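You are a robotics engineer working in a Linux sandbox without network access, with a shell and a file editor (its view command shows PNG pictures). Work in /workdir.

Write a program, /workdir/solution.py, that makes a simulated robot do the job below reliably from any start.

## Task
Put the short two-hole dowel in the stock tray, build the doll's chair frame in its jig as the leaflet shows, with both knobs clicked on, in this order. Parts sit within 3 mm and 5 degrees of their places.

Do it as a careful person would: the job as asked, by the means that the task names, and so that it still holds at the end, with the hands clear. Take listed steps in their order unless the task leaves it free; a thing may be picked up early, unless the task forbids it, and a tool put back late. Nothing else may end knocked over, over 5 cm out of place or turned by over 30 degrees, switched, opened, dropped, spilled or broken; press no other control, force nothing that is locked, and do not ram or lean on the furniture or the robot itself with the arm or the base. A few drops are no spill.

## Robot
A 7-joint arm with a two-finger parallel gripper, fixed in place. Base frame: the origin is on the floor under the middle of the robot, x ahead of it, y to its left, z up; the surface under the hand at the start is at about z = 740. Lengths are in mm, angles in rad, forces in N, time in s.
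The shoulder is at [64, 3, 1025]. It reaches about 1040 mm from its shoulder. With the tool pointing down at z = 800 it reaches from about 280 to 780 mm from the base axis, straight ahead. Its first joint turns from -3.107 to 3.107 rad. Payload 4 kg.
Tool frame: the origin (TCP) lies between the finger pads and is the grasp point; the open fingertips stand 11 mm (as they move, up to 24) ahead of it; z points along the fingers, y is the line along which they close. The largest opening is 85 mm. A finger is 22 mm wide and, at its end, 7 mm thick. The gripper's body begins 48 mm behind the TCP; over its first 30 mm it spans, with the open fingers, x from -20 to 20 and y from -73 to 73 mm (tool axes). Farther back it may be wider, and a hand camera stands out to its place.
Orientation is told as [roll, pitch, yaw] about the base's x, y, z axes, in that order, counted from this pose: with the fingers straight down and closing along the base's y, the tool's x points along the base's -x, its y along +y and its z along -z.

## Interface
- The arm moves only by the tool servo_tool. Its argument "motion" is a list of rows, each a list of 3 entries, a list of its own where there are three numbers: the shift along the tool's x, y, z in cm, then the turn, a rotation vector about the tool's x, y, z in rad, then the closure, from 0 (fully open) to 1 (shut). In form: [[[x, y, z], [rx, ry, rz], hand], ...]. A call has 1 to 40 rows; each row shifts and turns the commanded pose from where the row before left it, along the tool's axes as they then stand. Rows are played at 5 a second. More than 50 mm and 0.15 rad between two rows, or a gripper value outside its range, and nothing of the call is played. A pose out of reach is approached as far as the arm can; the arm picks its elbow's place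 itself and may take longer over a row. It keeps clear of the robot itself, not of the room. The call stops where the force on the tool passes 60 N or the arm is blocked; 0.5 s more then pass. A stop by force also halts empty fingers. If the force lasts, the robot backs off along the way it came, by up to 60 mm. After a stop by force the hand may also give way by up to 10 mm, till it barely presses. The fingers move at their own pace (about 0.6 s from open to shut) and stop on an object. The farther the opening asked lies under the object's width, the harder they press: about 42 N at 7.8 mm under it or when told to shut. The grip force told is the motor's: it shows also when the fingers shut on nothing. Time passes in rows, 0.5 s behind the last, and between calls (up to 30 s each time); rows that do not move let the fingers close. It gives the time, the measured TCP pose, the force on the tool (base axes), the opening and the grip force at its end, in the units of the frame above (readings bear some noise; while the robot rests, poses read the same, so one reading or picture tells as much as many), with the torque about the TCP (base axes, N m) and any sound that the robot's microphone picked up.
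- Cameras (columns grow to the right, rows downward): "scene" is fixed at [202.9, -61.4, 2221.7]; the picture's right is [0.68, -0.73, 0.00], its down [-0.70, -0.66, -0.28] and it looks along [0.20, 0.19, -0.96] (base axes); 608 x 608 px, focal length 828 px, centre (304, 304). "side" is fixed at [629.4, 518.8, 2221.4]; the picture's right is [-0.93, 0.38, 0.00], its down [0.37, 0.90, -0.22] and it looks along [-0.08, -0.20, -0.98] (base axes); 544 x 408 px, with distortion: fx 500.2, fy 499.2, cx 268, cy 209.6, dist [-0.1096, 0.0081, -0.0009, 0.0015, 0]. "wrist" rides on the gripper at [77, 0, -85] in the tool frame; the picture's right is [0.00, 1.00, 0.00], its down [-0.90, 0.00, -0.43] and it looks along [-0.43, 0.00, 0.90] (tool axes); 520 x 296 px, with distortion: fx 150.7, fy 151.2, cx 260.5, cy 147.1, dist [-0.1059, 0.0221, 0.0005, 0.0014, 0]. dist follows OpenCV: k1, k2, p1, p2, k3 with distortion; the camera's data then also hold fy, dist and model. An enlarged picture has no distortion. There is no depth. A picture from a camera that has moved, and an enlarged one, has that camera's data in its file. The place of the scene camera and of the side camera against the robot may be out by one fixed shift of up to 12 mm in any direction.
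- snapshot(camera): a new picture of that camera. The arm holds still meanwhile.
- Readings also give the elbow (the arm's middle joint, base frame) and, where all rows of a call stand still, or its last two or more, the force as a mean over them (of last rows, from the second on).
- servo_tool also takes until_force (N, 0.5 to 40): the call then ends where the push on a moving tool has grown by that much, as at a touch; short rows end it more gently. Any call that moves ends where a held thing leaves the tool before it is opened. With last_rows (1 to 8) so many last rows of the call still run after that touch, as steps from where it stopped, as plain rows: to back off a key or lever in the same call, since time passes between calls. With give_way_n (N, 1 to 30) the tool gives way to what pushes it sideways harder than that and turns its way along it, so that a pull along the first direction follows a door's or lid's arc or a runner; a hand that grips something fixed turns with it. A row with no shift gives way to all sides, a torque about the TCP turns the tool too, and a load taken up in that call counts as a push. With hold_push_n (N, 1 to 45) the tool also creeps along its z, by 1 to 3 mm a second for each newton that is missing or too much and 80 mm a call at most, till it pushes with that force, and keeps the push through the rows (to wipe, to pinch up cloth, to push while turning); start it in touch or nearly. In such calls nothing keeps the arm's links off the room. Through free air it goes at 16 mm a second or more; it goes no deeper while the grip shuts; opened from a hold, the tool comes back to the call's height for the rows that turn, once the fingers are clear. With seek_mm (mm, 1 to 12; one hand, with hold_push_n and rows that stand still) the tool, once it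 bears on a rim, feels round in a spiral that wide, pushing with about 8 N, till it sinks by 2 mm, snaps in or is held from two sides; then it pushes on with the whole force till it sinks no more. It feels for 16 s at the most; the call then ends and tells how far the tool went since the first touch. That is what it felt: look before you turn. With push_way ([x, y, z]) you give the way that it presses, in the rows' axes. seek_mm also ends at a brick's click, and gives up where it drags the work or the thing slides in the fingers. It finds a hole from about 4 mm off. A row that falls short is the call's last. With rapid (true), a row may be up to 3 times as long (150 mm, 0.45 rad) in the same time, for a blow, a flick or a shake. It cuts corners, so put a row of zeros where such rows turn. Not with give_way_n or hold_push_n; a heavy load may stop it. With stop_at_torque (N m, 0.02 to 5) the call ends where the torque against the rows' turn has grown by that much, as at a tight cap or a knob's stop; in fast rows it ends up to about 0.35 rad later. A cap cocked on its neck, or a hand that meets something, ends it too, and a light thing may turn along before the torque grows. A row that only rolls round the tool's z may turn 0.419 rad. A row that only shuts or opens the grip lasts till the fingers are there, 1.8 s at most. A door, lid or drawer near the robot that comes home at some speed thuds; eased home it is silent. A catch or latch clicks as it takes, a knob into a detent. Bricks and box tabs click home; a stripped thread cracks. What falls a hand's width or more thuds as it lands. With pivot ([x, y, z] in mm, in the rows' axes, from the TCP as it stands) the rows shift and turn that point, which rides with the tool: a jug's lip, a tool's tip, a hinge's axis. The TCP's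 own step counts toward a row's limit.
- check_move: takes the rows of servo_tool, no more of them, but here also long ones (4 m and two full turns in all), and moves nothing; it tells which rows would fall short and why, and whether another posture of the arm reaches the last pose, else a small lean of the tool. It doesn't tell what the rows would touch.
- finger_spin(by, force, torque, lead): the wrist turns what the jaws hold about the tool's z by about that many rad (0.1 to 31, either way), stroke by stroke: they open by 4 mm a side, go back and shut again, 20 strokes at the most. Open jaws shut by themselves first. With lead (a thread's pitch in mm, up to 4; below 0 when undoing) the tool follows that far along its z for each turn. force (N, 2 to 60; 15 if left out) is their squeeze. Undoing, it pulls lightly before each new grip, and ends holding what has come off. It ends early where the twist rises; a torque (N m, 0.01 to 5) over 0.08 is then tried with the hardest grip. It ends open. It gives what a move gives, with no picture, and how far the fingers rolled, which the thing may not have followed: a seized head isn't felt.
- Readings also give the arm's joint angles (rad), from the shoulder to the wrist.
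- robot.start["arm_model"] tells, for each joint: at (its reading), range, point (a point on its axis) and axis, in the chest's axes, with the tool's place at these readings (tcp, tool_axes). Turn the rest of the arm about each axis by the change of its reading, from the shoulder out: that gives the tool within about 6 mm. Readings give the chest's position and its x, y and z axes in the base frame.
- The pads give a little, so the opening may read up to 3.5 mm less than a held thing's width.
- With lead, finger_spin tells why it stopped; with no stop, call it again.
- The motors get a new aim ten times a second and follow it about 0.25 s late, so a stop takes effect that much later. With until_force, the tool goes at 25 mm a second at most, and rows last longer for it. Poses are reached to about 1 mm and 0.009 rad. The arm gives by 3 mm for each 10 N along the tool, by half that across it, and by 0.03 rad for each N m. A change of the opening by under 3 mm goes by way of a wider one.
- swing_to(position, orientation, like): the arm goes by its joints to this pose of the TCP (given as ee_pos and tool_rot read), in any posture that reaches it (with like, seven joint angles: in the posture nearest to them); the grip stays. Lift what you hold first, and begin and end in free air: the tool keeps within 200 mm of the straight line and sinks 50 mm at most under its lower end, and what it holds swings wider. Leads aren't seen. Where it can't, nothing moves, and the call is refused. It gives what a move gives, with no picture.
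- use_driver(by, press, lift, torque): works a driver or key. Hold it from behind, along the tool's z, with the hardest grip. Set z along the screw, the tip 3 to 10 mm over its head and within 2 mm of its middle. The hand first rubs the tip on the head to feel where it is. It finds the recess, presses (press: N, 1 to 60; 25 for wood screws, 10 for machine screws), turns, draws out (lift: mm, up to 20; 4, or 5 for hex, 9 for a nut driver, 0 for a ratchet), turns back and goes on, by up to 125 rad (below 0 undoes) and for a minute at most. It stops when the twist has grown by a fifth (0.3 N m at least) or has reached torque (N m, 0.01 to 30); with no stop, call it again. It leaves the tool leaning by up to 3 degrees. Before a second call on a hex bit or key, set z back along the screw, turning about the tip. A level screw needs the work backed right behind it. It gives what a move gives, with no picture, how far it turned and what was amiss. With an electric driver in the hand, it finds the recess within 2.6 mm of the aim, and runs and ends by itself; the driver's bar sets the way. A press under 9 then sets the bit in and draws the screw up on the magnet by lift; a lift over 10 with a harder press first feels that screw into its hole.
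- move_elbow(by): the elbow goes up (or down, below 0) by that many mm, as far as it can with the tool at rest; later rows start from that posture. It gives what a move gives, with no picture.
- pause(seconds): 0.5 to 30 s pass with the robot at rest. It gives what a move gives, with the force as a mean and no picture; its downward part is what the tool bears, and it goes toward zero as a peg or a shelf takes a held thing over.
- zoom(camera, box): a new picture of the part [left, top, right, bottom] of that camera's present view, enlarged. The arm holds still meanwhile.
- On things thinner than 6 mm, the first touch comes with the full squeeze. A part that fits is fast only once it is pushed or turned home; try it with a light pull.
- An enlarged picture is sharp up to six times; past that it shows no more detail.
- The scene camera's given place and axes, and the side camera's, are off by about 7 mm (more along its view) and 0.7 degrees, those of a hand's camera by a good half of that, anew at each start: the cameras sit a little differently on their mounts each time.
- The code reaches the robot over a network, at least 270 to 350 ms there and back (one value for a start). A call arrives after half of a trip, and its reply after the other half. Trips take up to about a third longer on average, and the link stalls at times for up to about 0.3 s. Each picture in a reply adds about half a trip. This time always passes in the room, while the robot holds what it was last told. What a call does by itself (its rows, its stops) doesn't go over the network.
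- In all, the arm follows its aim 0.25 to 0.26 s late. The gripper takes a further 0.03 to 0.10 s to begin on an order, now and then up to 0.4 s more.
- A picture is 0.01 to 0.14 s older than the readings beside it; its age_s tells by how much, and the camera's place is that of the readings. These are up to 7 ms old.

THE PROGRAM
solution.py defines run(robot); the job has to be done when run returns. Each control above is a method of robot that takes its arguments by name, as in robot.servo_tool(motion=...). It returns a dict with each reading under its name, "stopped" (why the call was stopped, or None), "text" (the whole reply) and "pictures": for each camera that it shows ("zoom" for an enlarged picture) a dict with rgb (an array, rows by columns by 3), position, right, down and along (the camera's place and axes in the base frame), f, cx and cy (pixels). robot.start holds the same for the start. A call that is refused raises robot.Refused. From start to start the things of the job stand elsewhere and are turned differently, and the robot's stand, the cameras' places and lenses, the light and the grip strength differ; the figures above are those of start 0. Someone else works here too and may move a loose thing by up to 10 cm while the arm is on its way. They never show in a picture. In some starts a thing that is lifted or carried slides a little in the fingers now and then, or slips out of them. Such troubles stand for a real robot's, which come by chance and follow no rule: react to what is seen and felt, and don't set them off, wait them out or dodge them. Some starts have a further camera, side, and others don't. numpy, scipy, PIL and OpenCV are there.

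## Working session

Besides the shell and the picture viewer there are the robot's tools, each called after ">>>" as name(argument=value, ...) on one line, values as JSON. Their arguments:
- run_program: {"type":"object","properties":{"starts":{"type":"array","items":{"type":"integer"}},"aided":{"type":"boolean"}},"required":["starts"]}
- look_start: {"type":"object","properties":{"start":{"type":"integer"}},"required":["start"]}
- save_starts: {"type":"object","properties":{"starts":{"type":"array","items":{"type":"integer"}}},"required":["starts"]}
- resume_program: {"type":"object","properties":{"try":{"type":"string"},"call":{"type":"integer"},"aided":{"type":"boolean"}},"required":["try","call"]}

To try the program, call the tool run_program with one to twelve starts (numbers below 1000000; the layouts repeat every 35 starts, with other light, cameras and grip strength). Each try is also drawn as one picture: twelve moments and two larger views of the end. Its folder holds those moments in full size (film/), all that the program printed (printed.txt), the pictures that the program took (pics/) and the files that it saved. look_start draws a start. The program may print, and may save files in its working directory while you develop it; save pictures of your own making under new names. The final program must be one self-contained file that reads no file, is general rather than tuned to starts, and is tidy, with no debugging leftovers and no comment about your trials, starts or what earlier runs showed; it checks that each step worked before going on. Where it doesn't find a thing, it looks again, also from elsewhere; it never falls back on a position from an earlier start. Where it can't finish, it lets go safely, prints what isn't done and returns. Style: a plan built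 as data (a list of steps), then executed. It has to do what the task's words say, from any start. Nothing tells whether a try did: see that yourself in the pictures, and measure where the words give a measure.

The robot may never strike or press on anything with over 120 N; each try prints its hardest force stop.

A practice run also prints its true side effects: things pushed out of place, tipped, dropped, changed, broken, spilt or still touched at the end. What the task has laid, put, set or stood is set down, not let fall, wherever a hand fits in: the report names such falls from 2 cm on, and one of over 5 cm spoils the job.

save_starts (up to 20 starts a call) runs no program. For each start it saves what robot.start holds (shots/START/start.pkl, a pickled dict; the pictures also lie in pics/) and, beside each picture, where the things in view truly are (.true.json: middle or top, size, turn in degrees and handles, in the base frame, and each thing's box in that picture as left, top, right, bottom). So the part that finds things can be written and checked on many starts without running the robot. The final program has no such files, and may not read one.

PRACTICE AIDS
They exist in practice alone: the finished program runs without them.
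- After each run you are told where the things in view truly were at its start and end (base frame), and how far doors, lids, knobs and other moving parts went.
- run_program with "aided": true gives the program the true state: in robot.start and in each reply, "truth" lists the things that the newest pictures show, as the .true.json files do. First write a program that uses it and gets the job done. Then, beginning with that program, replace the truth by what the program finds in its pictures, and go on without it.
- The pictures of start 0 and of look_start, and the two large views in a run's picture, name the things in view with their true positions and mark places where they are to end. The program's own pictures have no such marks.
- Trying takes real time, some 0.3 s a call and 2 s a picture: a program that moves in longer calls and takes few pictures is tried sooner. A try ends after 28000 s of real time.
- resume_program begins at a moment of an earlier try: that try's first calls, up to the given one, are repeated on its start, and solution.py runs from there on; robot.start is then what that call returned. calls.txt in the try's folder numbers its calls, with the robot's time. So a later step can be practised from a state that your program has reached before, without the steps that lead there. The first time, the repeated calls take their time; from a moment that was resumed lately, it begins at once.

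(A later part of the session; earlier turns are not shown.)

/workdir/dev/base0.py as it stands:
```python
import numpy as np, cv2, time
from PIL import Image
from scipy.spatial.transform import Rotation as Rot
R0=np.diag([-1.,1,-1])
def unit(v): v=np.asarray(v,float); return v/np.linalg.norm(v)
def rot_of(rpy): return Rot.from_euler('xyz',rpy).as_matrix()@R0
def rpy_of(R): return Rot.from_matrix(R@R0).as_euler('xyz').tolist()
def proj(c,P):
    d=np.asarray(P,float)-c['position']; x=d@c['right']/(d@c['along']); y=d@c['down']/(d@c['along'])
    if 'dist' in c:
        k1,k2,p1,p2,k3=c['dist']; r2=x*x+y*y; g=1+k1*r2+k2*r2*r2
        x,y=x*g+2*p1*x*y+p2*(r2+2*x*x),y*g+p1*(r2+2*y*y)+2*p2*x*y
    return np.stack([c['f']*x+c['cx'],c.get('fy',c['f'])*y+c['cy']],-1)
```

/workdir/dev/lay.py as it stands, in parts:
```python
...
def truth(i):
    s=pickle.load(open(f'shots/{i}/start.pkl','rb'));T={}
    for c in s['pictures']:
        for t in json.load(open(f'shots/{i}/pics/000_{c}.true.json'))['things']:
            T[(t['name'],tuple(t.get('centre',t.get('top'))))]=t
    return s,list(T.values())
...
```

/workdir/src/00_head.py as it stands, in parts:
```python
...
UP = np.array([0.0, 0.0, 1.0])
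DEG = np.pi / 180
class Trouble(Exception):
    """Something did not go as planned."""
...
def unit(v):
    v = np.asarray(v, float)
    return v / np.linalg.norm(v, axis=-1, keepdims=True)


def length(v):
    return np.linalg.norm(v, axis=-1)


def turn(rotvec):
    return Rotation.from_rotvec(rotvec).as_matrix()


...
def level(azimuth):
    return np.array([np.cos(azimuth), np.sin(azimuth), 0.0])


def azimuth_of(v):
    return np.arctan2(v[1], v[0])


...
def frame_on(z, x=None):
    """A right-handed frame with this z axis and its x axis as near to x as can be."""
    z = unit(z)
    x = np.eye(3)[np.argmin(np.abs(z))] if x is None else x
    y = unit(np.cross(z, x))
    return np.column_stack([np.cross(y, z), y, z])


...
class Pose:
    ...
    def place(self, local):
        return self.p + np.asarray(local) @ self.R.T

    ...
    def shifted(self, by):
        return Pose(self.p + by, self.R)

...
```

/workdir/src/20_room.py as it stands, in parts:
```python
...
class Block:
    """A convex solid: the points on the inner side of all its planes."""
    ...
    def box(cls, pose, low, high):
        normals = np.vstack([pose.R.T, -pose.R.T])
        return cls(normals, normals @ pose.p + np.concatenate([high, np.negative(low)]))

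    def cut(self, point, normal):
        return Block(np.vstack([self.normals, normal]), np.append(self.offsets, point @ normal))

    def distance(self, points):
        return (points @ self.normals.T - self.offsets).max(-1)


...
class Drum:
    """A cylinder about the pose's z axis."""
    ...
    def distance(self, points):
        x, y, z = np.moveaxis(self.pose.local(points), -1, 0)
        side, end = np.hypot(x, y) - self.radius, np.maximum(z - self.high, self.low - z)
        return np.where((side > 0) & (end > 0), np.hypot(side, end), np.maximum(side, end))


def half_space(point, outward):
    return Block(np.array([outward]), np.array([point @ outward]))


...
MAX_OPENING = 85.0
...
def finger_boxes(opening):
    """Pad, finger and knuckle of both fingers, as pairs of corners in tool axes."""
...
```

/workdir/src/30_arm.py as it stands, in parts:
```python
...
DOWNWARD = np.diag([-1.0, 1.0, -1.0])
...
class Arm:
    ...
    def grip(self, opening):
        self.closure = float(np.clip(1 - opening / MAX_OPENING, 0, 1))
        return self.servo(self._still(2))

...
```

View /tmp/a.png

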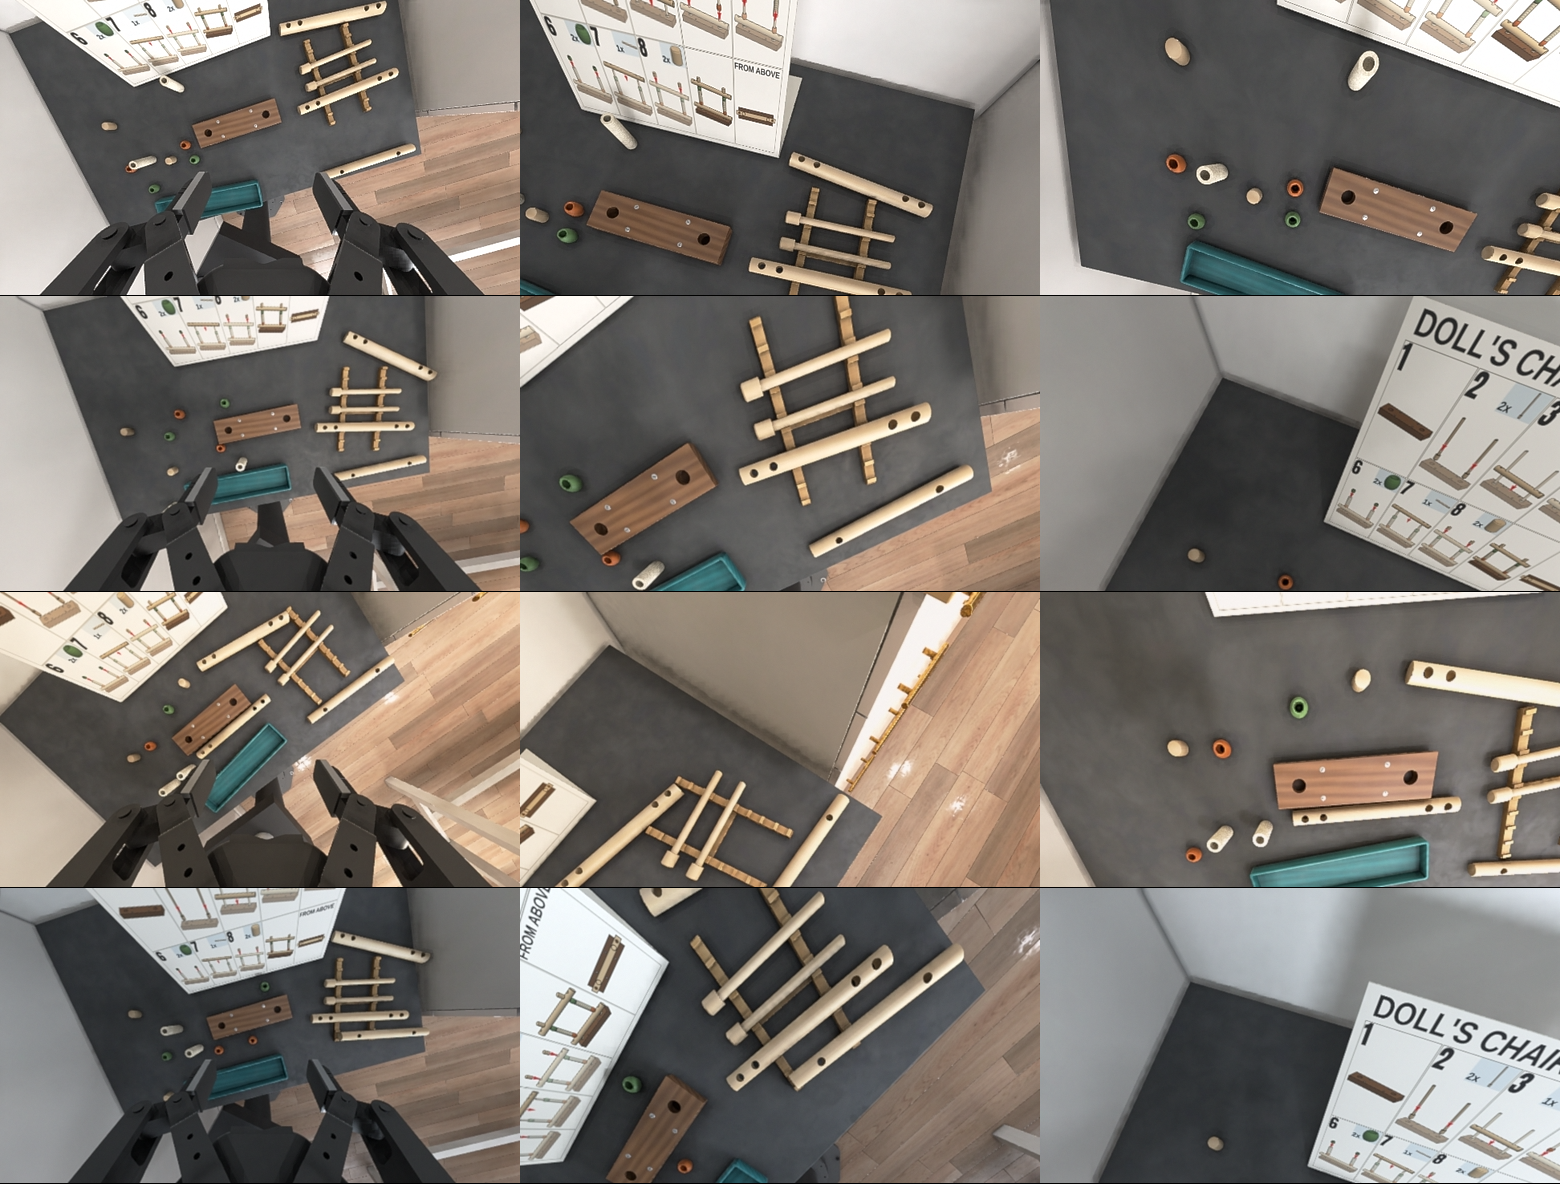

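>>> save_starts(starts=[100,101,102,103,104,105,106,107,108,109,110,111,112,113,114,115,116,117,118,119])

```text
shots/100: start.pkl, pics/000_scene.true.json, pics/000_wrist.true.json, pics/000_side.true.json
shots/101: start.pkl, pics/000_scene.true.json, pics/000_wrist.true.json, pics/000_side.true.json
shots/102: start.pkl, pics/000_scene.true.json, pics/000_wrist.true.json, pics/000_side.true.json
shots/103: start.pkl, pics/000_scene.true.json, pics/000_wrist.true.json, pics/000_side.true.json
shots/104: start.pkl, pics/000_scene.true.json, pics/000_wrist.true.json, pics/000_side.true.json
shots/105: start.pkl, pics/000_scene.true.json, pics/000_wrist.true.json, pics/000_side.true.json
shots/106: start.pkl, pics/000_scene.true.json, pics/000_wrist.true.json, pics/000_side.true.json
shots/107: start.pkl, pics/000_scene.true.json, pics/000_wrist.true.json, pics/000_side.true.json
shots/108: start.pkl, pics/000_scene.true.json, pics/000_wrist.true.json, pics/000_side.true.json
shots/109: start.pkl, pics/000_scene.true.json, pics/000_wrist.true.json, pics/000_side.true.json
shots/110: start.pkl, pics/000_scene.true.json, pics/000_wrist.true.json, pics/000_side.true.json
shots/111: start.pkl, pics/000_scene.true.json, pics/000_wrist.true.json, pics/000_side.true.json
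shots/112: start.pkl, pics/000_scene.true.json, pics/000_wrist.true.json, pics/000_side.true.json
shots/113: start.pkl, pics/000_scene.true.json, pics/000_wrist.true.json, pics/000_side.true.json
shots/114: start.pkl, pics/000_scene.true.json, pics/000_wrist.true.json, pics/000_side.true.json
shots/115: start.pkl, pics/000_scene.true.json, pics/000_wrist.true.json, pics/000_side.true.json
shots/116: start.pkl, pics/000_scene.true.json, pics/000_wrist.true.json, pics/000_side.true.json
shots/117: start.pkl, pics/000_scene.true.json, pics/000_wrist.true.json, pics/000_side.true.json
shots/118: start.pkl, pics/000_scene.true.json, pics/000_wrist.true.json, pics/000_side.true.json
shots/119: start.pkl, pics/000_scene.true.json, pics/000_wrist.true.json, pics/000_side.true.json
```

```bash
cd /workdir
cat > dev/colours.py <<'E'
import pickle,sys,json,os
sys.path.insert(0,'dev')
from lay import *
import collections
S=collections.defaultdict(list); nside=0
for i in sorted(map(int,os.listdir('shots'))):
    s,T=truth(i); c=s['pictures']['wrist']; im=c['rgb'].astype(float); nside+='side' in s['pictures']
    P=np.array([t.get('centre',t.get('top')) for t in T if 'leaflet' not in t['name']])
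    w=np.random.default_rng(0).dirichlet(np.ones(len(P))*.2,1500)@P; w[:,2]=740
    def samp(X):
        X=np.atleast_2d(X); d=X-c['position']; uv=proj(c,X); ok=(uv[:,0]>3)&(uv[:,0]<516)&(uv[:,1]>3)&(uv[:,1]<168)&(d@c['along']>0.5*np.linalg.norm(d,axis=1))
        uv=uv[ok].astype(int); return im[uv[:,1],uv[:,0]]
    t=samp(w)
    if len(t)<60: continue
    ref=np.median(t,0)
    def feat(v): l=np.log((v+4)/(ref+4)); return np.c_[l[:,0]-l[:,1],l[:,1]-l[:,2],l.max(1)]
    S['ref'].append(np.r_[np.log(ref[0]/ref[1]),np.log(ref[1]/ref[2]),ref.mean()][None])
    f=feat(t); S['table'].append(f[(abs(f[:,2])<.45)&(np.hypot(f[:,0],f[:,1])<.2)][:30])
    for t in T:
        C=np.array(t.get('centre',t.get('top')),float); rng=np.random.default_rng(1)
        X=C+rng.uniform(-9,9,(40,3)); n=t['name']
        if n in('four-hole rail','short two-hole dowel','stock tray inside'): X=X+np.outer(rng.uniform(-80,80,40),[np.cos(np.radians(t['yaw'])),np.sin(np.radians(t['yaw'])),0])
        if 'leaflet' in n: X=C+rng.uniform(-70,70,(40,3))
        v=samp(X)
        if len(v)<20 or n in('knobbed rod','long dowel rest','stock tray'): continue
        f=feat(v); k=np.argsort(-(np.hypot(f[:,0],f[:,1])+0.3*f[:,2] if 'bead' in n or 'tray' in n else f[:,2]))[:len(f)//3]; m=np.median(f[k],0)
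        if 'bead' in n: n='orange' if m[0]>0.1 else 'green'
        S[n].append(m[None])
print(nside)
for k,v in S.items():
    v=np.vstack(v); print(k,len(v),*[np.percentile(v[:,j],[2,15,50,85,98]).round(2) for j in range(3)])
E
python3 dev/colours.py; python3 - <<'E'
import pickle,sys
sys.path.insert(0,'dev')
from base0 import *
import os
os.chdir('/workdir')
for i,pts in ((0,{'jig':(9,[(340,200),(400,230),(370,200)]),'rack':(5,[(292,200),(350,215),(293,195)]),'rod':(5,[(320,228),(273,218)])}),(8,{'jig':(3,[(110,215),(140,190)]),'rack':(3,[(243,50),(328,20),(280,190)]),'rod':(3,[(320,58),(232,92)])}),(29,{'jig':(3,[(130,240)]),'rack':(3,[(180,62),(280,170)]),'rod':(3,[(240,65)])}),(16,{'jig':(9,[(290,185),(350,190)]),'rack':(9,[(478,140),(470,235)]),'rod':(9,[(500,160)])})):
    s,d=pickle.load(open(f'runs/007_start{i}/survey.pkl','rb'))
    for k,(n,ps) in pts.items():
        im=d[n][1]['rgb'].astype(float); ref=np.median(im[im.mean(2)<110],0)
        l=np.log((np.array([im[y,x] for x,y in ps])+4)/(ref+4)); print(i,k,np.c_[l[:,0]-l[:,1],l[:,1]-l[:,2],l.max(1)].round(2).tolist())
E
```

```text
55
ref 49 [-0.11 -0.02  0.02  0.05  0.08] [0.01 0.03 0.06 0.11 0.14] [ 55.41  61.47  71.33  84.87 102.57]
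table 1470 [-0.08 -0.03 -0.    0.03  0.16] [-0.11 -0.07 -0.03 -0.    0.08] [-0.38 -0.18 -0.02  0.12  0.25]
short two-hole dowel 32 [-0.04 -0.01  0.05  0.11  0.21] [-0.04  0.02  0.09  0.12  0.17] [0.94 1.04 1.14 1.28 1.38]
stock tray inside 46 [-0.71 -0.67 -0.62 -0.54 -0.45] [-0.14 -0.1  -0.07 -0.05 -0.03] [0.14 0.32 0.4  0.47 0.55]
corded sleeve 69 [-0.04 -0.01  0.03  0.06  0.1 ] [-0.05 -0.    0.03  0.08  0.1 ] [0.79 0.92 1.08 1.21 1.32]
orange 65 [0.5  0.53 0.68 0.85 1.24] [0.41 0.46 0.59 1.03 1.45] [-0.25 -0.03  0.42  0.7   0.87]
green 68 [-0.53 -0.41 -0.29 -0.22 -0.08] [0.26 0.3  0.38 0.59 0.84] [-0.79 -0.43  0.04  0.49  0.67]
end knob 65 [-0.    0.08  0.12  0.16  0.28] [0.05 0.11 0.15 0.19 0.21] [0.61 0.79 0.96 1.09 1.19]
four-hole rail 19 [-0.04 -0.02  0.03  0.09  0.14] [-0.02  0.01  0.08  0.13  0.16] [0.85 1.04 1.15 1.26 1.34]
0 jig [[0.27, 0.22, 0.58], [0.62, 0.69, -0.9], [0.27, 0.22, 0.62]]
0 rack [[0.23, 0.38, 0.68], [0.19, 0.25, 1.04], [0.21, 0.3, 0.91]]
0 rod [[0.11, 0.16, 1.21], [0.14, 0.2, 1.19]]
8 jig [[0.29, 0.25, 0.43], [0.26, 0.24, 0.44]]
8 rack [[0.16, 0.27, 0.99], [0.23, 0.37, 0.59], [0.13, 0.26, 1.06]]
8 rod [[0.08, 0.13, 1.06], [0.1, 0.17, 1.03]]
29 jig [[0.25, 0.24, 0.38]]
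29 rack [[0.19, 0.29, 0.81], [-0.02, -0.03, -0.07]]
29 rod [[0.13, 0.16, 0.93]]
16 jig [[0.27, 0.2, 0.66], [0.22, 0.1, 0.64]]
16 rack [[0.28, 0.43, 0.05], [0.04, 0.17, 0.9]]
16 rod [[0.14, 0.22, 0.78]]
```

```bash
cd /workdir; cat > src/40_shapes.py <<'E'

# ---------------------------------------------------------------- what the things look like

TABLE_Z = 740.0
SOCKET_X = 87.5
OUTER_HOLE_X = 118.5
JIG_HALF = (125.0, 35.0)
JIG_HEIGHT = 25.0
SOCKET_DEPTH = 19.0
RAIL_RADIUS, RAIL_HALF = 12.5, 140.0
ROD_RADIUS, ROD_HALF = 6.5, 101.0
BORE_RADIUS = 7.0
KNOB_RADIUS, KNOB_HEIGHT = 11.0, 24.0
TRAY_HALF, TRAY_HEIGHT, TRAY_FLOOR = (165.0, 40.0), 30.0, 5.0
CIRCLE = np.linspace(0, 2 * np.pi, 48, endpoint=False)


@dataclass(eq=False)
class Shape:
    """A thing in its own axes. Round things have their axis along z."""
    name: str
    colour: str
    hulls: list  # convex pieces, each as its corner points
    marks: list = field(default_factory=list)  # (closed curve, the way it faces, +1 if bright inside)
    radius: float = 0.0
    half: float = 0.0


def ring(radius, z, x=0.0, y=0.0):
    return np.column_stack([x + radius * np.cos(CIRCLE), y + radius * np.sin(CIRCLE), np.full(len(CIRCLE), z)])


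def turned(radius, low, high, bevel=0.0):
    return np.vstack([ring(radius - bevel, low), ring(radius, low + bevel),
                      ring(radius, high - bevel), ring(radius - bevel, high)])


def corners(low, high):
    return np.array(list(product(*zip(low, high))), float)


def bore_mouths(half, radius=BORE_RADIUS):
    return [(ring(radius, side * half), side * UP, -1) for side in (1, -1)]


def cross_holes(places):
    """The mouths of holes drilled along x through a rail."""
    y, z = BORE_RADIUS * np.cos(CIRCLE), BORE_RADIUS * np.sin(CIRCLE)
    return [(np.column_stack([side * np.sqrt(RAIL_RADIUS ** 2 - y * y), y, z + end * place]),
             np.array([side, 0, 0]), -1) for place in places for end in (1, -1) for side in (1, -1)]


def bead(name, colour):
    ball = np.vstack([ring(np.sqrt(13 ** 2 - z * z), z) for z in 13 * np.sin(np.linspace(-1, 1, 17))])
    return Shape(name, colour, [ball], bore_mouths(11), 13, 11)


BAR = Shape("rail or dowel", "pale", [turned(RAIL_RADIUS, -RAIL_HALF, RAIL_HALF, 1)], [], RAIL_RADIUS, RAIL_HALF)
RAIL = replace(BAR, name="rail", marks=cross_holes([SOCKET_X, OUTER_HOLE_X]))
DOWEL = replace(BAR, name="dowel", marks=cross_holes([SOCKET_X]))
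ROD = Shape("rod", "pale", [turned(KNOB_RADIUS, -ROD_HALF, KNOB_HEIGHT - ROD_HALF, 1.5),
                            turned(ROD_RADIUS, KNOB_HEIGHT - ROD_HALF, ROD_HALF, 1.5)], [], ROD_RADIUS, ROD_HALF)
ORANGE_BEAD, GREEN_BEAD = bead("orange bead", "orange"), bead("green bead", "green")
SLEEVE = Shape("sleeve", "pale", [turned(12, -34, 34, 1)], bore_mouths(34), 12, 34)
KNOB = Shape("knob", "pale", [turned(KNOB_RADIUS, -12, 12, 1.5)], bore_mouths(12)[1:], KNOB_RADIUS, 12)
JIG = Shape("jig", "brown", [corners((-JIG_HALF[0], -JIG_HALF[1], 0), (*JIG_HALF, JIG_HEIGHT))],
            [(ring(11.5, JIG_HEIGHT, x), UP, -1) for x in (-SOCKET_X, SOCKET_X)]
            + [(ring(4, JIG_HEIGHT + 0.5, x, y), UP, 1) for x in (-50, 50) for y in (-22, 22)])
TRAY = Shape("tray", "teal", [corners((-TRAY_HALF[0], -TRAY_HALF[1], 0), (*TRAY_HALF, TRAY_HEIGHT))])
RACK = Shape("rack", "ochre", [corners((x - 7, -124, 0), (x + 7, 124, 17)) for x in (-55, 55)]
             + [corners((-48, -6, 0), (48, 6, 6))])
LEAFLET = Shape("leaflet", "pale", [np.array([(x, y, z) for x in (-210, 210)
                                              for y, z in ((0, 0), (153, 265), (193, 0))], float)])


@dataclass(eq=False)
class Thing:
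    shape: Shape
    pose: Pose
    fixed: bool = False  # built in, or put away

    def solids(self):
        if self.shape.radius:
            return [Drum(self.pose, length(hull[:, :2]).max(), hull[:, 2].min(), hull[:, 2].max())
                    for hull in self.shape.hulls]
        blocks = [Block.box(self.pose, hull.min(0), hull.max(0)) for hull in self.shape.hulls]
        if self.shape is LEAFLET:
            return [blocks[0].cut(self.pose.p, self.pose.R @ unit([0, -265, 153]))]
        return blocks

    def skin(self):
        """Balls (x, y, z, radius) that fill a round thing."""
        return np.array([(*self.pose.place((0, 0, z)), drum.radius + 1) for drum in self.solids()
                         for z in np.arange(drum.low + drum.radius, drum.high, drum.radius).clip(
                             max=drum.high - 0.8 * drum.radius)])

E
cat > src/50_vision.py <<'E'

# ---------------------------------------------------------------- pictures

def ramp(value, zero, one):
    return np.clip((value - zero) / (one - zero), 0, 1)


class View:
    """An undistorted picture, the camera's pose (right, down, along) and what the hand hides."""

    def __init__(self, picture, camera, tool=None, opening=MAX_OPENING):
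        self.rgb, self.camera, self.tool = picture["rgb"], camera, tool
        self.f, self.centre = picture["f"], np.array([picture["cx"], picture["cy"]]) - 0.5
        self.tone = cv2.GaussianBlur(np.sqrt(self.rgb.astype(np.float32) + 8), (0, 0), 0.6)
        self.hidden = np.zeros(self.rgb.shape[:2], np.uint8)
        if tool is not None:
            y = opening / 2
            body = [((-20, -y - 40, -100), (20, y + 40, -48))] if opening > 60 else [((-20, -50, -100), (20, 50, -48))]
            self.hidden = self.cover([tool.place(corners(*box)) for box in finger_boxes(opening) + body], 1.0)

    def project(self, points):
        local = self.camera.local(points)
        return self.f * local[..., :2] / np.maximum(local[..., 2:], 1) + self.centre

    def depth(self, points):
        return self.camera.local(points)[..., 2]

    def cover(self, hulls, margin):
        """The pixels that these convex solids cover, widened by the margin in mm."""
        mask = np.zeros(self.rgb.shape[:2], np.uint8)
        for hull in hulls:
            depth = self.depth(hull)
            if depth.max() > 15:
                outline = cv2.convexHull(self.project(hull[depth > 15]).clip(-4000, 4000).round().astype(np.int32))
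                cv2.fillConvexPoly(mask, outline, 1)
                cv2.polylines(mask, [outline], True, 1, int(min(1 + 2 * margin * self.f / depth.max(), 60)))
        return mask

    def read(self, image, pixels, outside=0.0):
        grid = np.asarray(pixels, np.float32).clip(-9, 9999).reshape(-1, pixels.shape[-2], 2)
        values = cv2.remap(image, grid, None, cv2.INTER_LINEAR, borderValue=(outside,) * 4)
        return values.reshape(pixels.shape[:-1] + image.shape[2:])

    def sees(self, pixels, hidden):
        return self.read(np.float32(hidden), pixels, outside=1.0) < 0.01

    def learn_colours(self, table_points):
        """Sorts the pixels by how their colour differs from the table's."""
        pixels = self.project(table_points)
        logs = np.log(cv2.GaussianBlur(self.rgb.astype(np.float32), (0, 0), 0.6) + 4)
        samples = self.read(logs, pixels)[self.sees(pixels, self.hidden)]
        if len(samples) < 30:
            raise Trouble("the table is not in the picture")
        brightness = samples.mean(1)
        relative = logs - np.median(samples[brightness < np.percentile(brightness, 25) + 0.3], axis=0)
        red, green, blue = np.moveaxis(relative, -1, 0)
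        warm, yellow, light = red - green, green - blue, relative.max(-1)
        self.colours = {
            "table": ramp(light, 0.42, 0.25) * ramp(np.hypot(warm, yellow), 0.2, 0.12),
            "pale": ramp(light, 0.3, 0.6) * ramp(warm, 0.27, 0.19) * ramp(warm, -0.2, -0.1) * ramp(yellow, 0.42, 0.3),
            "brown": ramp(warm, 0.14, 0.2) * ramp(warm, 0.55, 0.45) * ramp(yellow - warm, 0.12, 0.04),
            "ochre": ramp(yellow, 0.18, 0.26) * ramp(warm, 0.05, 0.12) * ramp(yellow - warm, 0, 0.06),
            "orange": ramp(warm, 0.3, 0.45) * ramp(yellow, 0.15, 0.3),
            "green": ramp(warm, 0, -0.12) * ramp(yellow, 0.1, 0.22),
            "teal": ramp(warm, -0.2, -0.35) * ramp(yellow, 0.2, 0.1)}


# ---------------------------------------------------------------- measuring: fitting outlines to edges

def along_polygon(points, pixels, count):
    """Evenly spread points of a closed polygon, with its outward normals in the picture."""
    sides = np.roll(pixels, -1, 0) - pixels
    sizes = np.maximum(length(sides), 1e-6)
    run = np.append(0, np.cumsum(sizes))
    count = int(np.clip(run[-1] / 3, 16, count))
    wanted = (np.arange(count) + 0.5) / count * run[-1]
    index = np.searchsorted(run, wanted) - 1
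    share = ((wanted - run[index]) / sizes[index])[:, None]
    area = np.sum(pixels[:, 0] * sides[:, 1] - pixels[:, 1] * sides[:, 0])
    normals = np.sign(area) * sides[index, ::-1] * [1, -1] / sizes[index, None]
    return points[index], np.roll(points, -1, 0)[index], share, normals


def outline(view, shape, pose):
    """Points of the shape's visible edges in its own axes, their normals and their polarity."""
    curves = []
    for hull in shape.hulls:
        hull = hull[view.depth(pose.place(hull)) > 15]
        if len(hull) > 3:
            pixels = view.project(pose.place(hull)).astype(np.float32)
            curves.append((hull[cv2.convexHull(pixels, returnPoints=False)[:, 0]], 0))
    bodies = [view.project(pose.place(curve)).astype(np.float32) for curve, _ in curves]
    eye = pose.local(view.camera.p)
    curves += [(curve, polarity) for curve, facing, polarity in shape.marks
               if unit(eye - curve.mean(0)) @ facing > 0.45 and view.depth(pose.place(curve)).min() > 15]
    found = [np.zeros((0, 6))]
    for number, (curve, polarity) in enumerate(curves):
        a, b, share, normals = along_polygon(curve, view.project(pose.place(curve)), 60 if polarity else 240)
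        weight = share * view.depth(pose.place(a))[:, None]
        points = a + (b - a) * weight / (weight + (1 - share) * view.depth(pose.place(b))[:, None])
        pixels = view.project(pose.place(points))
        keep = np.ones(len(points), bool)
        for other, body in enumerate(bodies):
            if other != number and not polarity:
                keep &= np.array([cv2.pointPolygonTest(body, tuple(pixel), True) < -1 for pixel in pixels])
        found.append(np.column_stack([points, normals, np.full(len(points), polarity)])[keep])
    found = np.vstack(found)
    return found[:, :3], found[:, 3:5], found[:, 5]


def edges(view, shape, pose, reach, hidden):
    """The outline's points, normals, nearest edges in the picture and how distinct those are."""
    points, normals, polarity = outline(view, shape, pose)
    if not len(points):
        return points, normals, normals, polarity
    pixels = view.project(pose.place(points))
    span = max(1.5, reach * view.f / np.median(view.depth(pose.place(points))))
    offsets = np.arange(-np.ceil(2 * span) - 2, np.ceil(2 * span) + 3) / 2
    scans = pixels[:, None] + offsets[:, None] * normals[:, None]
    free = view.sees(scans, hidden)
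    tones = view.read(view.tone, scans)
    change = tones[:, 2:] - tones[:, :-2]
    strength = length(change) * (free[:, 2:] & free[:, :-2])
    darkens = change.sum(-1) < 0
    strength *= np.where(polarity[:, None] == 0, np.where(darkens, 1, 0.6), darkens == (polarity[:, None] > 0))
    before, here, after = strength[:, :-2], strength[:, 1:-1], strength[:, 2:]
    score = here * (here >= before) * (here > after) * np.exp(-0.5 * (offsets[2:-2] / span) ** 2)
    pick = np.arange(len(points)), score.argmax(1)
    bend = np.minimum(before[pick] + after[pick] - 2 * here[pick], -1e-6)
    shift = offsets[2:-2][pick[1]] + 0.25 * ((before[pick] - after[pick]) / bend).clip(-1, 1)
    middle = len(offsets) // 2
    seen = free[:, middle - 3:middle + 4].all(1)
    return (points[seen], normals[seen], (pixels + shift[:, None] * normals)[seen],
            ramp(score[pick], 0.3, 1.2)[seen])


@dataclass
class Fit:
    pose: Pose
    support: float  # the share of the visible outline that lies on edges
    count: int


def fit(views, shape, pose, spread, reach=6.0, axes=np.eye(3), hidden=None):
    """Moves the shape until its outline lies on the pictures' edges.

    spread: how far it may be expected to shift along and turn about the columns of axes.
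    """
    hidden = hidden or [view.hidden for view in views]
    spread = np.maximum(spread, 1e-5)
    moved = np.zeros(6)
    for window in np.geomspace(reach, min(reach, 0.7), 6):
        found = [edges(view, shape, pose, window, mask) for view, mask in zip(views, hidden)]
        if sum(len(points) for points, *_ in found) < 10:
            return Fit(pose, 0.0, 0)
        for _ in range(3):
            rows, misses, weights, agree = [], [], [], []
            for view, (points, normals, targets, distinct) in zip(views, found):
                world = pose.place(points)
                local = view.camera.local(world)
                scale = view.f / local[:, 2]
                push = np.column_stack([normals, -np.sum(normals * local[:, :2], 1) / local[:, 2]])
                push = scale[:, None] * push @ view.camera.R.T
                miss = np.sum(normals * (targets - view.project(world)), 1)
                tolerance = np.maximum(0.35 * window * scale, 0.6)
                rows.append(np.hstack([push @ axes, np.cross(world - pose.p, push) @ axes]))
                misses.append(miss)
                weights.append(distinct / (1 + (miss / tolerance) ** 2) ** 2 / (2 * tolerance) ** 2)
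                agree.append((distinct > 0.3) & (np.abs(miss) < np.maximum(0.5 * scale, 1.0)))
            rows, misses, weights = np.vstack(rows), np.concatenate(misses), np.concatenate(weights)
            step = np.linalg.solve(rows.T * weights @ rows + np.diag(spread ** -2),
                                   rows.T * weights @ misses - moved / spread ** 2)
            moved += step
            pose = Pose(pose.p + axes @ step[:3], turn(axes @ step[3:]) @ pose.R)
    agree = np.concatenate(agree)
    return Fit(pose, agree.mean(), len(agree))


# ---------------------------------------------------------------- finding: searching maps of the table

CELL = 2.0


@dataclass
class Table:
    pose: Pose  # its middle, with x to the right and y away from the robot
    half: np.ndarray

    def grid(self, height, cell=CELL, beyond=0.0):
        x, y = np.meshgrid(*(np.arange(-h - beyond, h + beyond, cell) for h in self.half))
        return self.pose.place(np.stack([x, y, np.full(x.shape, height)], -1))

    def walls(self):
        """Whatever stands at the table's sides and back, taken as walls."""
        return [half_space(self.pose.place(side * (*self.half, 0)), -self.pose.R @ side)
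                for side in np.array([(1, 0, 0), (-1, 0, 0), (0, 1, 0)])]


def colour_map(views, hidden, colour, grid):
    """How much of the colour the views show at each grid point, and whether any of them sees it."""
    total, count = np.zeros(grid.shape[:2]), np.zeros(grid.shape[:2])
    for view, mask in zip(views, hidden):
        pixels = view.project(grid)
        weight = view.sees(pixels, mask) * unit(view.camera.p - grid)[..., 2] ** 2
        total += weight * view.read(view.colours[colour], pixels)
        count += weight
    return np.float32(total / np.maximum(count, 1e-6)), np.float32(count > 0)


def best_run(values):
    """The stretch of a sequence with the greatest sum: (sum, first, last)."""
    sums = np.append(0, np.cumsum(values))
    last = np.argmax(sums - np.minimum.accumulate(sums))
    first = np.argmin(sums[:last + 1])
    return sums[last] - sums[first], first, last


def find_table(view, near, base):
    """The rectangle that best covers the table's dark, even top round a point on it."""
    cell = 5.0
    roughness = length(cv2.morphologyEx(view.tone, cv2.MORPH_GRADIENT, np.ones((3, 3))))
    even = (view.colours["table"] > 0.5) & (roughness < 0.7) & (view.hidden == 0)
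    patches = ndimage.label(even)[0]
    pixels = view.project(Table(Pose(near, np.eye(3)), np.array([200, 200])).grid(0, 10)).reshape(-1, 2)
    u, v = pixels.round().astype(int).clip(0, np.array(patches.shape[::-1]) - 1).T
    votes = np.bincount(patches[v, u], minlength=2)[1:]
    top = ndimage.binary_dilation(np.isin(patches, 1 + np.flatnonzero(votes > 0.15 * votes.max())))
    worth = np.float32(np.where(top, 1.0, -0.25) * (view.hidden == 0) - 0.01)

    def rectangle(azimuth):
        area = Table(Pose(near, frame_on(UP, level(azimuth))), np.array([900, 900]))
        values = view.read(worth, view.project(area.grid(0, cell)), outside=-0.01)
        y0, y1 = 150, 210
        for _ in range(3):
            _, x0, x1 = best_run(values[y0:y1].sum(0))
            total, y0, y1 = best_run(values[:, x0:x1].sum(1))
        low, high = np.array([(x0, y0), (x1, y1)]) * cell - area.half - cell / 2
        return total, Table(Pose(area.pose.place((*(low + high) / 2, 0)), area.pose.R), (high - low) / 2)

    facing = azimuth_of(near - base) - np.pi / 2
    azimuth = max(facing + np.arange(-60, 61, 4) * DEG, key=lambda a: rectangle(a)[0])
    azimuth = max(azimuth + np.arange(-3, 3.1, 0.5) * DEG, key=lambda a: rectangle(a)[0])
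    options = [rectangle(azimuth + quarter * np.pi / 2)[1] for quarter in (0, 1, -1)]
    return max(options, key=lambda table: -table.pose.local(base)[1] - table.half[1])


def lying(azimuth, height):
    """A round thing's pose above a table point, lying along the azimuth with its x axis up."""
    return Pose(height * UP, frame_on(level(azimuth), UP))


def standing(azimuth=0.0, height=0.0):
    return Pose(height * UP, frame_on(UP, level(azimuth)))


def search(views, hidden, table, shape, stances, heights, count):
    """The best places for the shape in any of the stances, judged by level cuts through it."""
    maps = [colour_map(views, hidden, shape.colour, table.grid(height)) for height in heights]
    size = int(length(np.vstack(shape.hulls)).max() / CELL) + 6
    window = Table(Pose(np.zeros(3), table.pose.R), np.array([size * CELL] * 2) + 1e-3)
    best, which = np.full(maps[0][0].shape, -1.0), np.zeros(maps[0][0].shape, int)
    for number, stance in enumerate(stances):
        solids = Thing(shape, stance).solids()
        cuts = []
        for height, (amount, seen) in zip(heights, maps):
            inside = np.min([solid.distance(window.grid(height)) for solid in solids], axis=0) <= 0
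            gap = ndimage.distance_transform_edt(~inside) * CELL
            shares = []
            for zone, least in ((inside, 0.6), ((gap > 3) & (gap < 9), 0.3)):
                kernel = np.float32(zone / zone.sum())
                shares.append(cv2.filter2D(amount, -1, kernel, borderType=cv2.BORDER_CONSTANT) / np.maximum(
                    cv2.filter2D(seen, -1, kernel, borderType=cv2.BORDER_CONSTANT), least))
            cuts.append(shares[0] - 0.8 * shares[1])
        score = (np.min(cuts, axis=0) + np.mean(cuts, axis=0)) / 2
        which[score > best] = number
        best = np.maximum(best, score)
    peaks = np.argwhere((best == ndimage.maximum_filter(best, 9)) & (best > 0.25))
    peaks = peaks[np.argsort(-best[tuple(peaks.T)])][:count]
    places = table.grid(0)
    return [(best[y, x], stances[which[y, x]].shifted(places[y, x])) for y, x in peaks]

E
cat > dev/common.py <<'E'
import pickle,sys,json,glob,time,os
from PIL import Image
os.chdir('/workdir')
for _f in sorted(glob.glob('/workdir/src/*.py')): exec(compile(open(_f).read(),_f,'exec'))
np.set_printoptions(precision=2,suppress=True,linewidth=170)
def truth(i):
    i%=35
    s=pickle.load(open(f'shots/{i}/start.pkl','rb'));T={}
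    for c in s['pictures']:
        for t in json.load(open(f'shots/{i}/pics/000_{c}.true.json'))['things']:
            T[(t['name'],tuple(t.get('centre',t.get('top'))))]=t
    return s,list(T.values())
def pose_of(r): return Pose(np.array(r['ee_pos']),Rotation.from_euler('xyz',r['tool_rot']).as_matrix()@DOWNWARD)
def cam_of(c): return Pose(np.array(c['position']),np.column_stack([c['right'],c['down'],c['along']]))
def draw(view,things,s=2,col=(255,0,0),im=None):
    if im is None:
        im=cv2.resize(view.rgb,None,fx=s,fy=s,interpolation=cv2.INTER_CUBIC)
        cs,_=cv2.findContours(cv2.resize(view.hidden,None,fx=s,fy=s),cv2.RETR_LIST,cv2.CHAIN_APPROX_SIMPLE); cv2.drawContours(im,cs,-1,(0,120,255),1)
    for t in things:
        P,n,pol=outline(view,t.shape,t.pose)
        for u in (view.project(t.pose.place(P))+0.5)*s-0.5:
            if abs(u).max()<5000: cv2.circle(im,(int(round(u[0]*16)),int(round(u[1]*16))),10,col,-1,cv2.LINE_AA,4)
    return im
def sheet(ims,cols,path='/tmp/a.png'):
    h=max(i.shape[0] for i in ims);w=max(i.shape[1] for i in ims)
    W=np.zeros((h*((len(ims)+cols-1)//cols),w*cols,3),np.uint8)
    for j,i in enumerate(ims): W[j//cols*h:j//cols*h+i.shape[0],j%cols*w:j%cols*w+i.shape[1]]=i
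    Image.fromarray(W).save(path)
E
cat > /tmp/t.py <<'E'
exec(open('/workdir/dev/common.py').read())
ims=[]
for i in (0,8,16,29):
    s,d=pickle.load(open(f'runs/007_start{i}/survey.pkl','rb'))
    V=[View(z,cam_of(z),pose_of(r),85) for r,z in d]
    c=s['pictures']['scene'];M=c['position']+c['along']*(740-c['position'][2])/c['along'][2]
    V[0].learn_colours(Table(Pose(M,np.eye(3)),np.array([220,220])).grid(0,10))
    t=time.time();T=find_table(V[0],M,np.array([60,0,740.])); print(i,T.pose.p,np.degrees(azimuth_of(T.pose.R[:,0])),T.half*2,time.time()-t)
    for v in V: v.learn_colours(T.grid(0,10))
    W=[V[0]]+V[1::2]; H=[v.hidden for v in W]; th=[]
    a0=azimuth_of(T.pose.R[:,0])
    for shape,st,hs,n in ((JIG,[standing(a) for a in np.arange(0,180,3)*DEG],[22],1),(TRAY,[standing(a) for a in np.arange(0,180,3)*DEG],[20],1)):
        t=time.time();r=search(W,H,T,shape,st,hs,2); t1=time.time()
        f=fit(W,shape,r[0][1],np.array([10,10,3,0,0,.1])); print(shape.name,[round(x[0],2) for x in r],f.pose.p,f.support,f.count,round(t1-t,1),round(time.time()-t1,1)); th.append(Thing(shape,f.pose))
    im=draw(V[0],th,1.5)
    cv2.polylines(im,[(V[0].project(T.pose.place([(x*T.half[0],y*T.half[1],0) for x,y in ((1,1),(1,-1),(-1,-1),(-1,1))]))*1.5).astype(np.int32)],True,(0,255,0))
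    ims.append(im)
sheet(ims,2)
E
python3 /tmp/t.py
```

```text
0 [528.44 332.21 740.  ] -56.66095137433801 [1130.  485.] 0.8325042724609375
jig [np.float64(0.82), np.float64(0.5)] [531.19 319.3  745.27] 0.7853053435114504 1048 2.9 0.2
tray [np.float64(0.9)] [266.77 291.51 740.62] 0.673202614379085 153 4.3 0.1
8 [ 472.54 -542.78  740.  ] -135.00689370135862 [1055.  615.] 0.5716264247894287
jig [np.float64(0.84), np.float64(0.32)] [ 386.96 -460.27  739.93] 0.8085106382978723 1034 4.8 0.2
tray [np.float64(0.89)] [ 333.35 -267.41  739.74] 0.558252427184466 206 5.2 0.1
16 [ 578.95 -159.51  740.  ] -90.27927820817922 [1055.  685.] 0.8342611789703369
jig [np.float64(0.66), np.float64(0.42)] [ 502.02 -153.13  735.64] 0.8010973936899863 729 5.7 0.2
tray [np.float64(0.69), np.float64(0.31)] [ 328.18 -129.32  734.19] 0.8277153558052435 267 5.5 0.1
29 [410.45 435.38 740.  ] -67.09310708252823 [855. 485.] 0.5846784114837646
jig [np.float64(0.93), np.float64(0.51)] [490.76 279.88 739.74] 0.8369152970922883 791 3.8 0.2
tray [np.float64(0.76), np.float64(0.6)] [297.82 223.51 739.82] 0.5135135135135135 148 4.1 0.1
```

View /tmp/a.png

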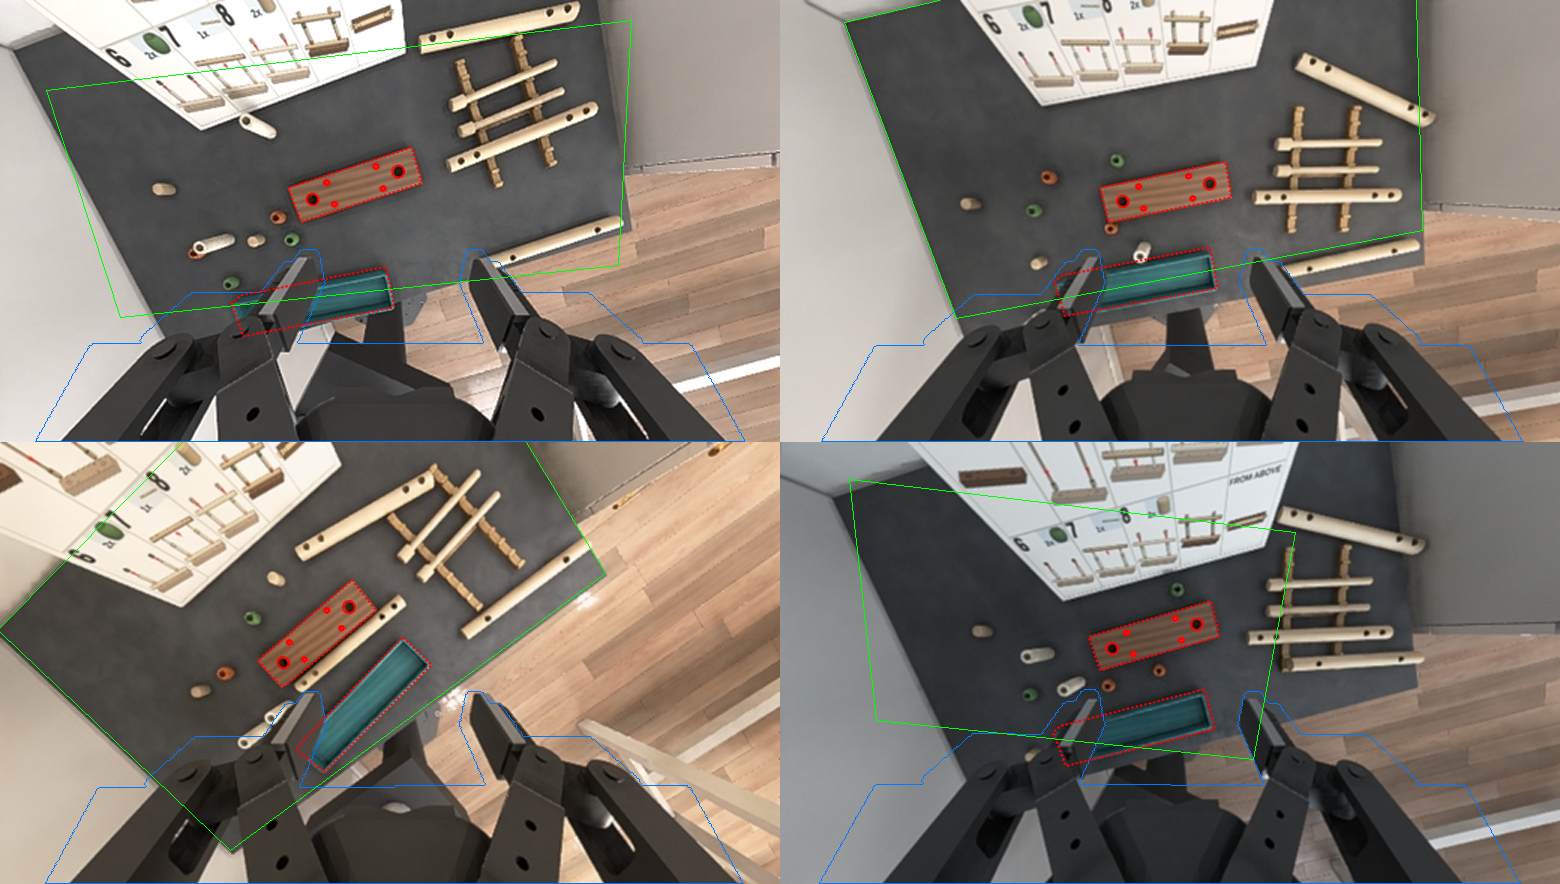

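```bash
cd /workdir; python3 - <<'E'
s=open('src/50_vision.py').read()
a=s.index('def best_run'); b=s.index('def lying')
s=s[:a]+'''def find_table(view, near, base):
    """The table's top, by the long straight edges that end its dark surface round a point on it."""
    cell, reach, band = 5.0, 900, 3
    layers = np.dstack([np.log(view.tone ** 2), view.colours["dark"]])

    def sides(azimuth):
        area = Table(Pose(near, frame_on(UP, level(azimuth))), np.array([reach, reach]) + 1e-3)
        pixels = view.project(area.grid(0, cell))
        picture, seen = view.read(layers, pixels), view.sees(pixels, view.hidden)
        found = []
        for quarter in range(4):  # right, back, left, front
            part, known = (np.rot90(image, quarter)[:, int(reach / cell):] for image in (picture, seen))
            inner, outer = part[:, :-band], part[:, band:]
            edge = ramp(length(outer[..., :3] - inner[..., :3]), 0.2, 0.5) * inner[..., 3]
            edge *= known[:, :-band] & known[:, band:]
            beyond = ndimage.uniform_filter1d(view_dark(part, known), 16, axis=1, origin=-8)[:, band:]
            profile = (edge * (1 - 0.8 * beyond)).sum(0)
            profile[:20] = 0
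            if quarter == 1:
                profile *= np.linspace(0.1, 1, len(profile)) ** 2
            found.append((profile.max(), (profile.argmax() + band / 2) * cell))
        (strength, (right, back, left, front)) = np.array(found).T
        middle = area.pose.place(((right - left) / 2, (back - front) / 2, 0))
        return strength.sum(), Table(Pose(middle, area.pose.R), np.array([right + left, back + front]) / 2)

    def view_dark(part, known):
        return part[..., 3] * known

    azimuth = azimuth_of(near - base) - np.pi / 2
    for offsets in (np.arange(-44, 45, 2), np.arange(-2, 2.1, 0.5)):
        azimuth = max(azimuth + offsets * DEG, key=lambda a: sides(a)[0])
    return sides(azimuth)[1]


'''+s[b:]
s=s.replace('''            beyond = ndimage.uniform_filter1d(view_dark(part, known), 16''','''            beyond = ndimage.uniform_filter1d(part[..., 3] * known, 16''').replace('''    def view_dark(part, known):
        return part[..., 3] * known

''','')
s=s.replace('''"table": ramp(light, 0.42, 0.25) * ramp(np.hypot(warm, yellow), 0.2, 0.12)''','''"dark": ramp(light, 0.5, 0.3) * ramp(np.hypot(warm, yellow), 0.24, 0.16)''')
s=s.replace('''CELL = 2.0


''','')
s=s.replace("def grid(self, height, cell=CELL, beyond=0.0):","def grid(self, height, cell):").replace("np.arange(-h - beyond, h + beyond, cell)","np.arange(-h, h, cell)")
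a=s.index('def search')
s=s[:a]+s[a:].replace('''    maps = [colour_map(views, hidden, shape.colour, table.grid(height)) for height in heights]
    size = int(length(np.vstack(shape.hulls)).max() / CELL) + 6
''','''    extent = length(np.vstack(shape.hulls)).max()
    cell = 2.0 if extent < 50 else 3.0 if shape.radius else 4.0
    maps = [colour_map(views, hidden, shape.colour, table.grid(height, cell)) for height in heights]
    size = int((extent + 12) / cell)
''').replace('CELL','cell').replace('window.grid(height)','window.grid(height, cell)').replace('table.grid(0)','table.grid(0, cell)')
open('src/50_vision.py','w').write(s)
E
python3 /tmp/t.py
```

```text
0 [506.26 296.24 740.  ] -45.660951374338005 [1080.  470.] 1.836498737335205
jig [np.float64(0.67)] [531.18 319.3  745.28] 0.7824427480916031 1048 0.8 0.1
tray [np.float64(0.59), np.float64(0.41)] [269.54 301.34 739.73] 0.12574850299401197 167 0.9 0.1
8 [ 448.22 -513.84  740.  ] -134.50689370135862 [1060.  690.] 1.9038331508636475
jig [np.float64(0.68)] [ 386.94 -460.27  739.93] 0.8065764023210832 1034 1.6 0.2
tray [np.float64(0.6), np.float64(0.31)] [ 325.63 -260.09  739.76] 0.48128342245989303 187 1.7 0.1
16 [ 578.95 -159.51  740.  ] -90.27927820817922 [1055.  695.] 1.8954076766967773
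jig [np.float64(0.59)] [ 502.04 -153.38  735.73] 0.7997256515775034 729 1.0 0.1
tray [np.float64(0.62), np.float64(0.51)] [ 328.2  -129.33  734.2 ] 0.8239700374531835 267 1.3 0.1
29 [550.01 338.57 740.  ] -44.093107082528235 [1040.  695.] 2.226599931716919
jig [np.float64(0.8)] [490.65 279.98 739.73] 0.843236409608091 791 1.3 0.2
tray [np.float64(0.64), np.float64(0.37)] [301.82 227.58 739.58] 0.2692307692307692 156 1.5 0.1
```

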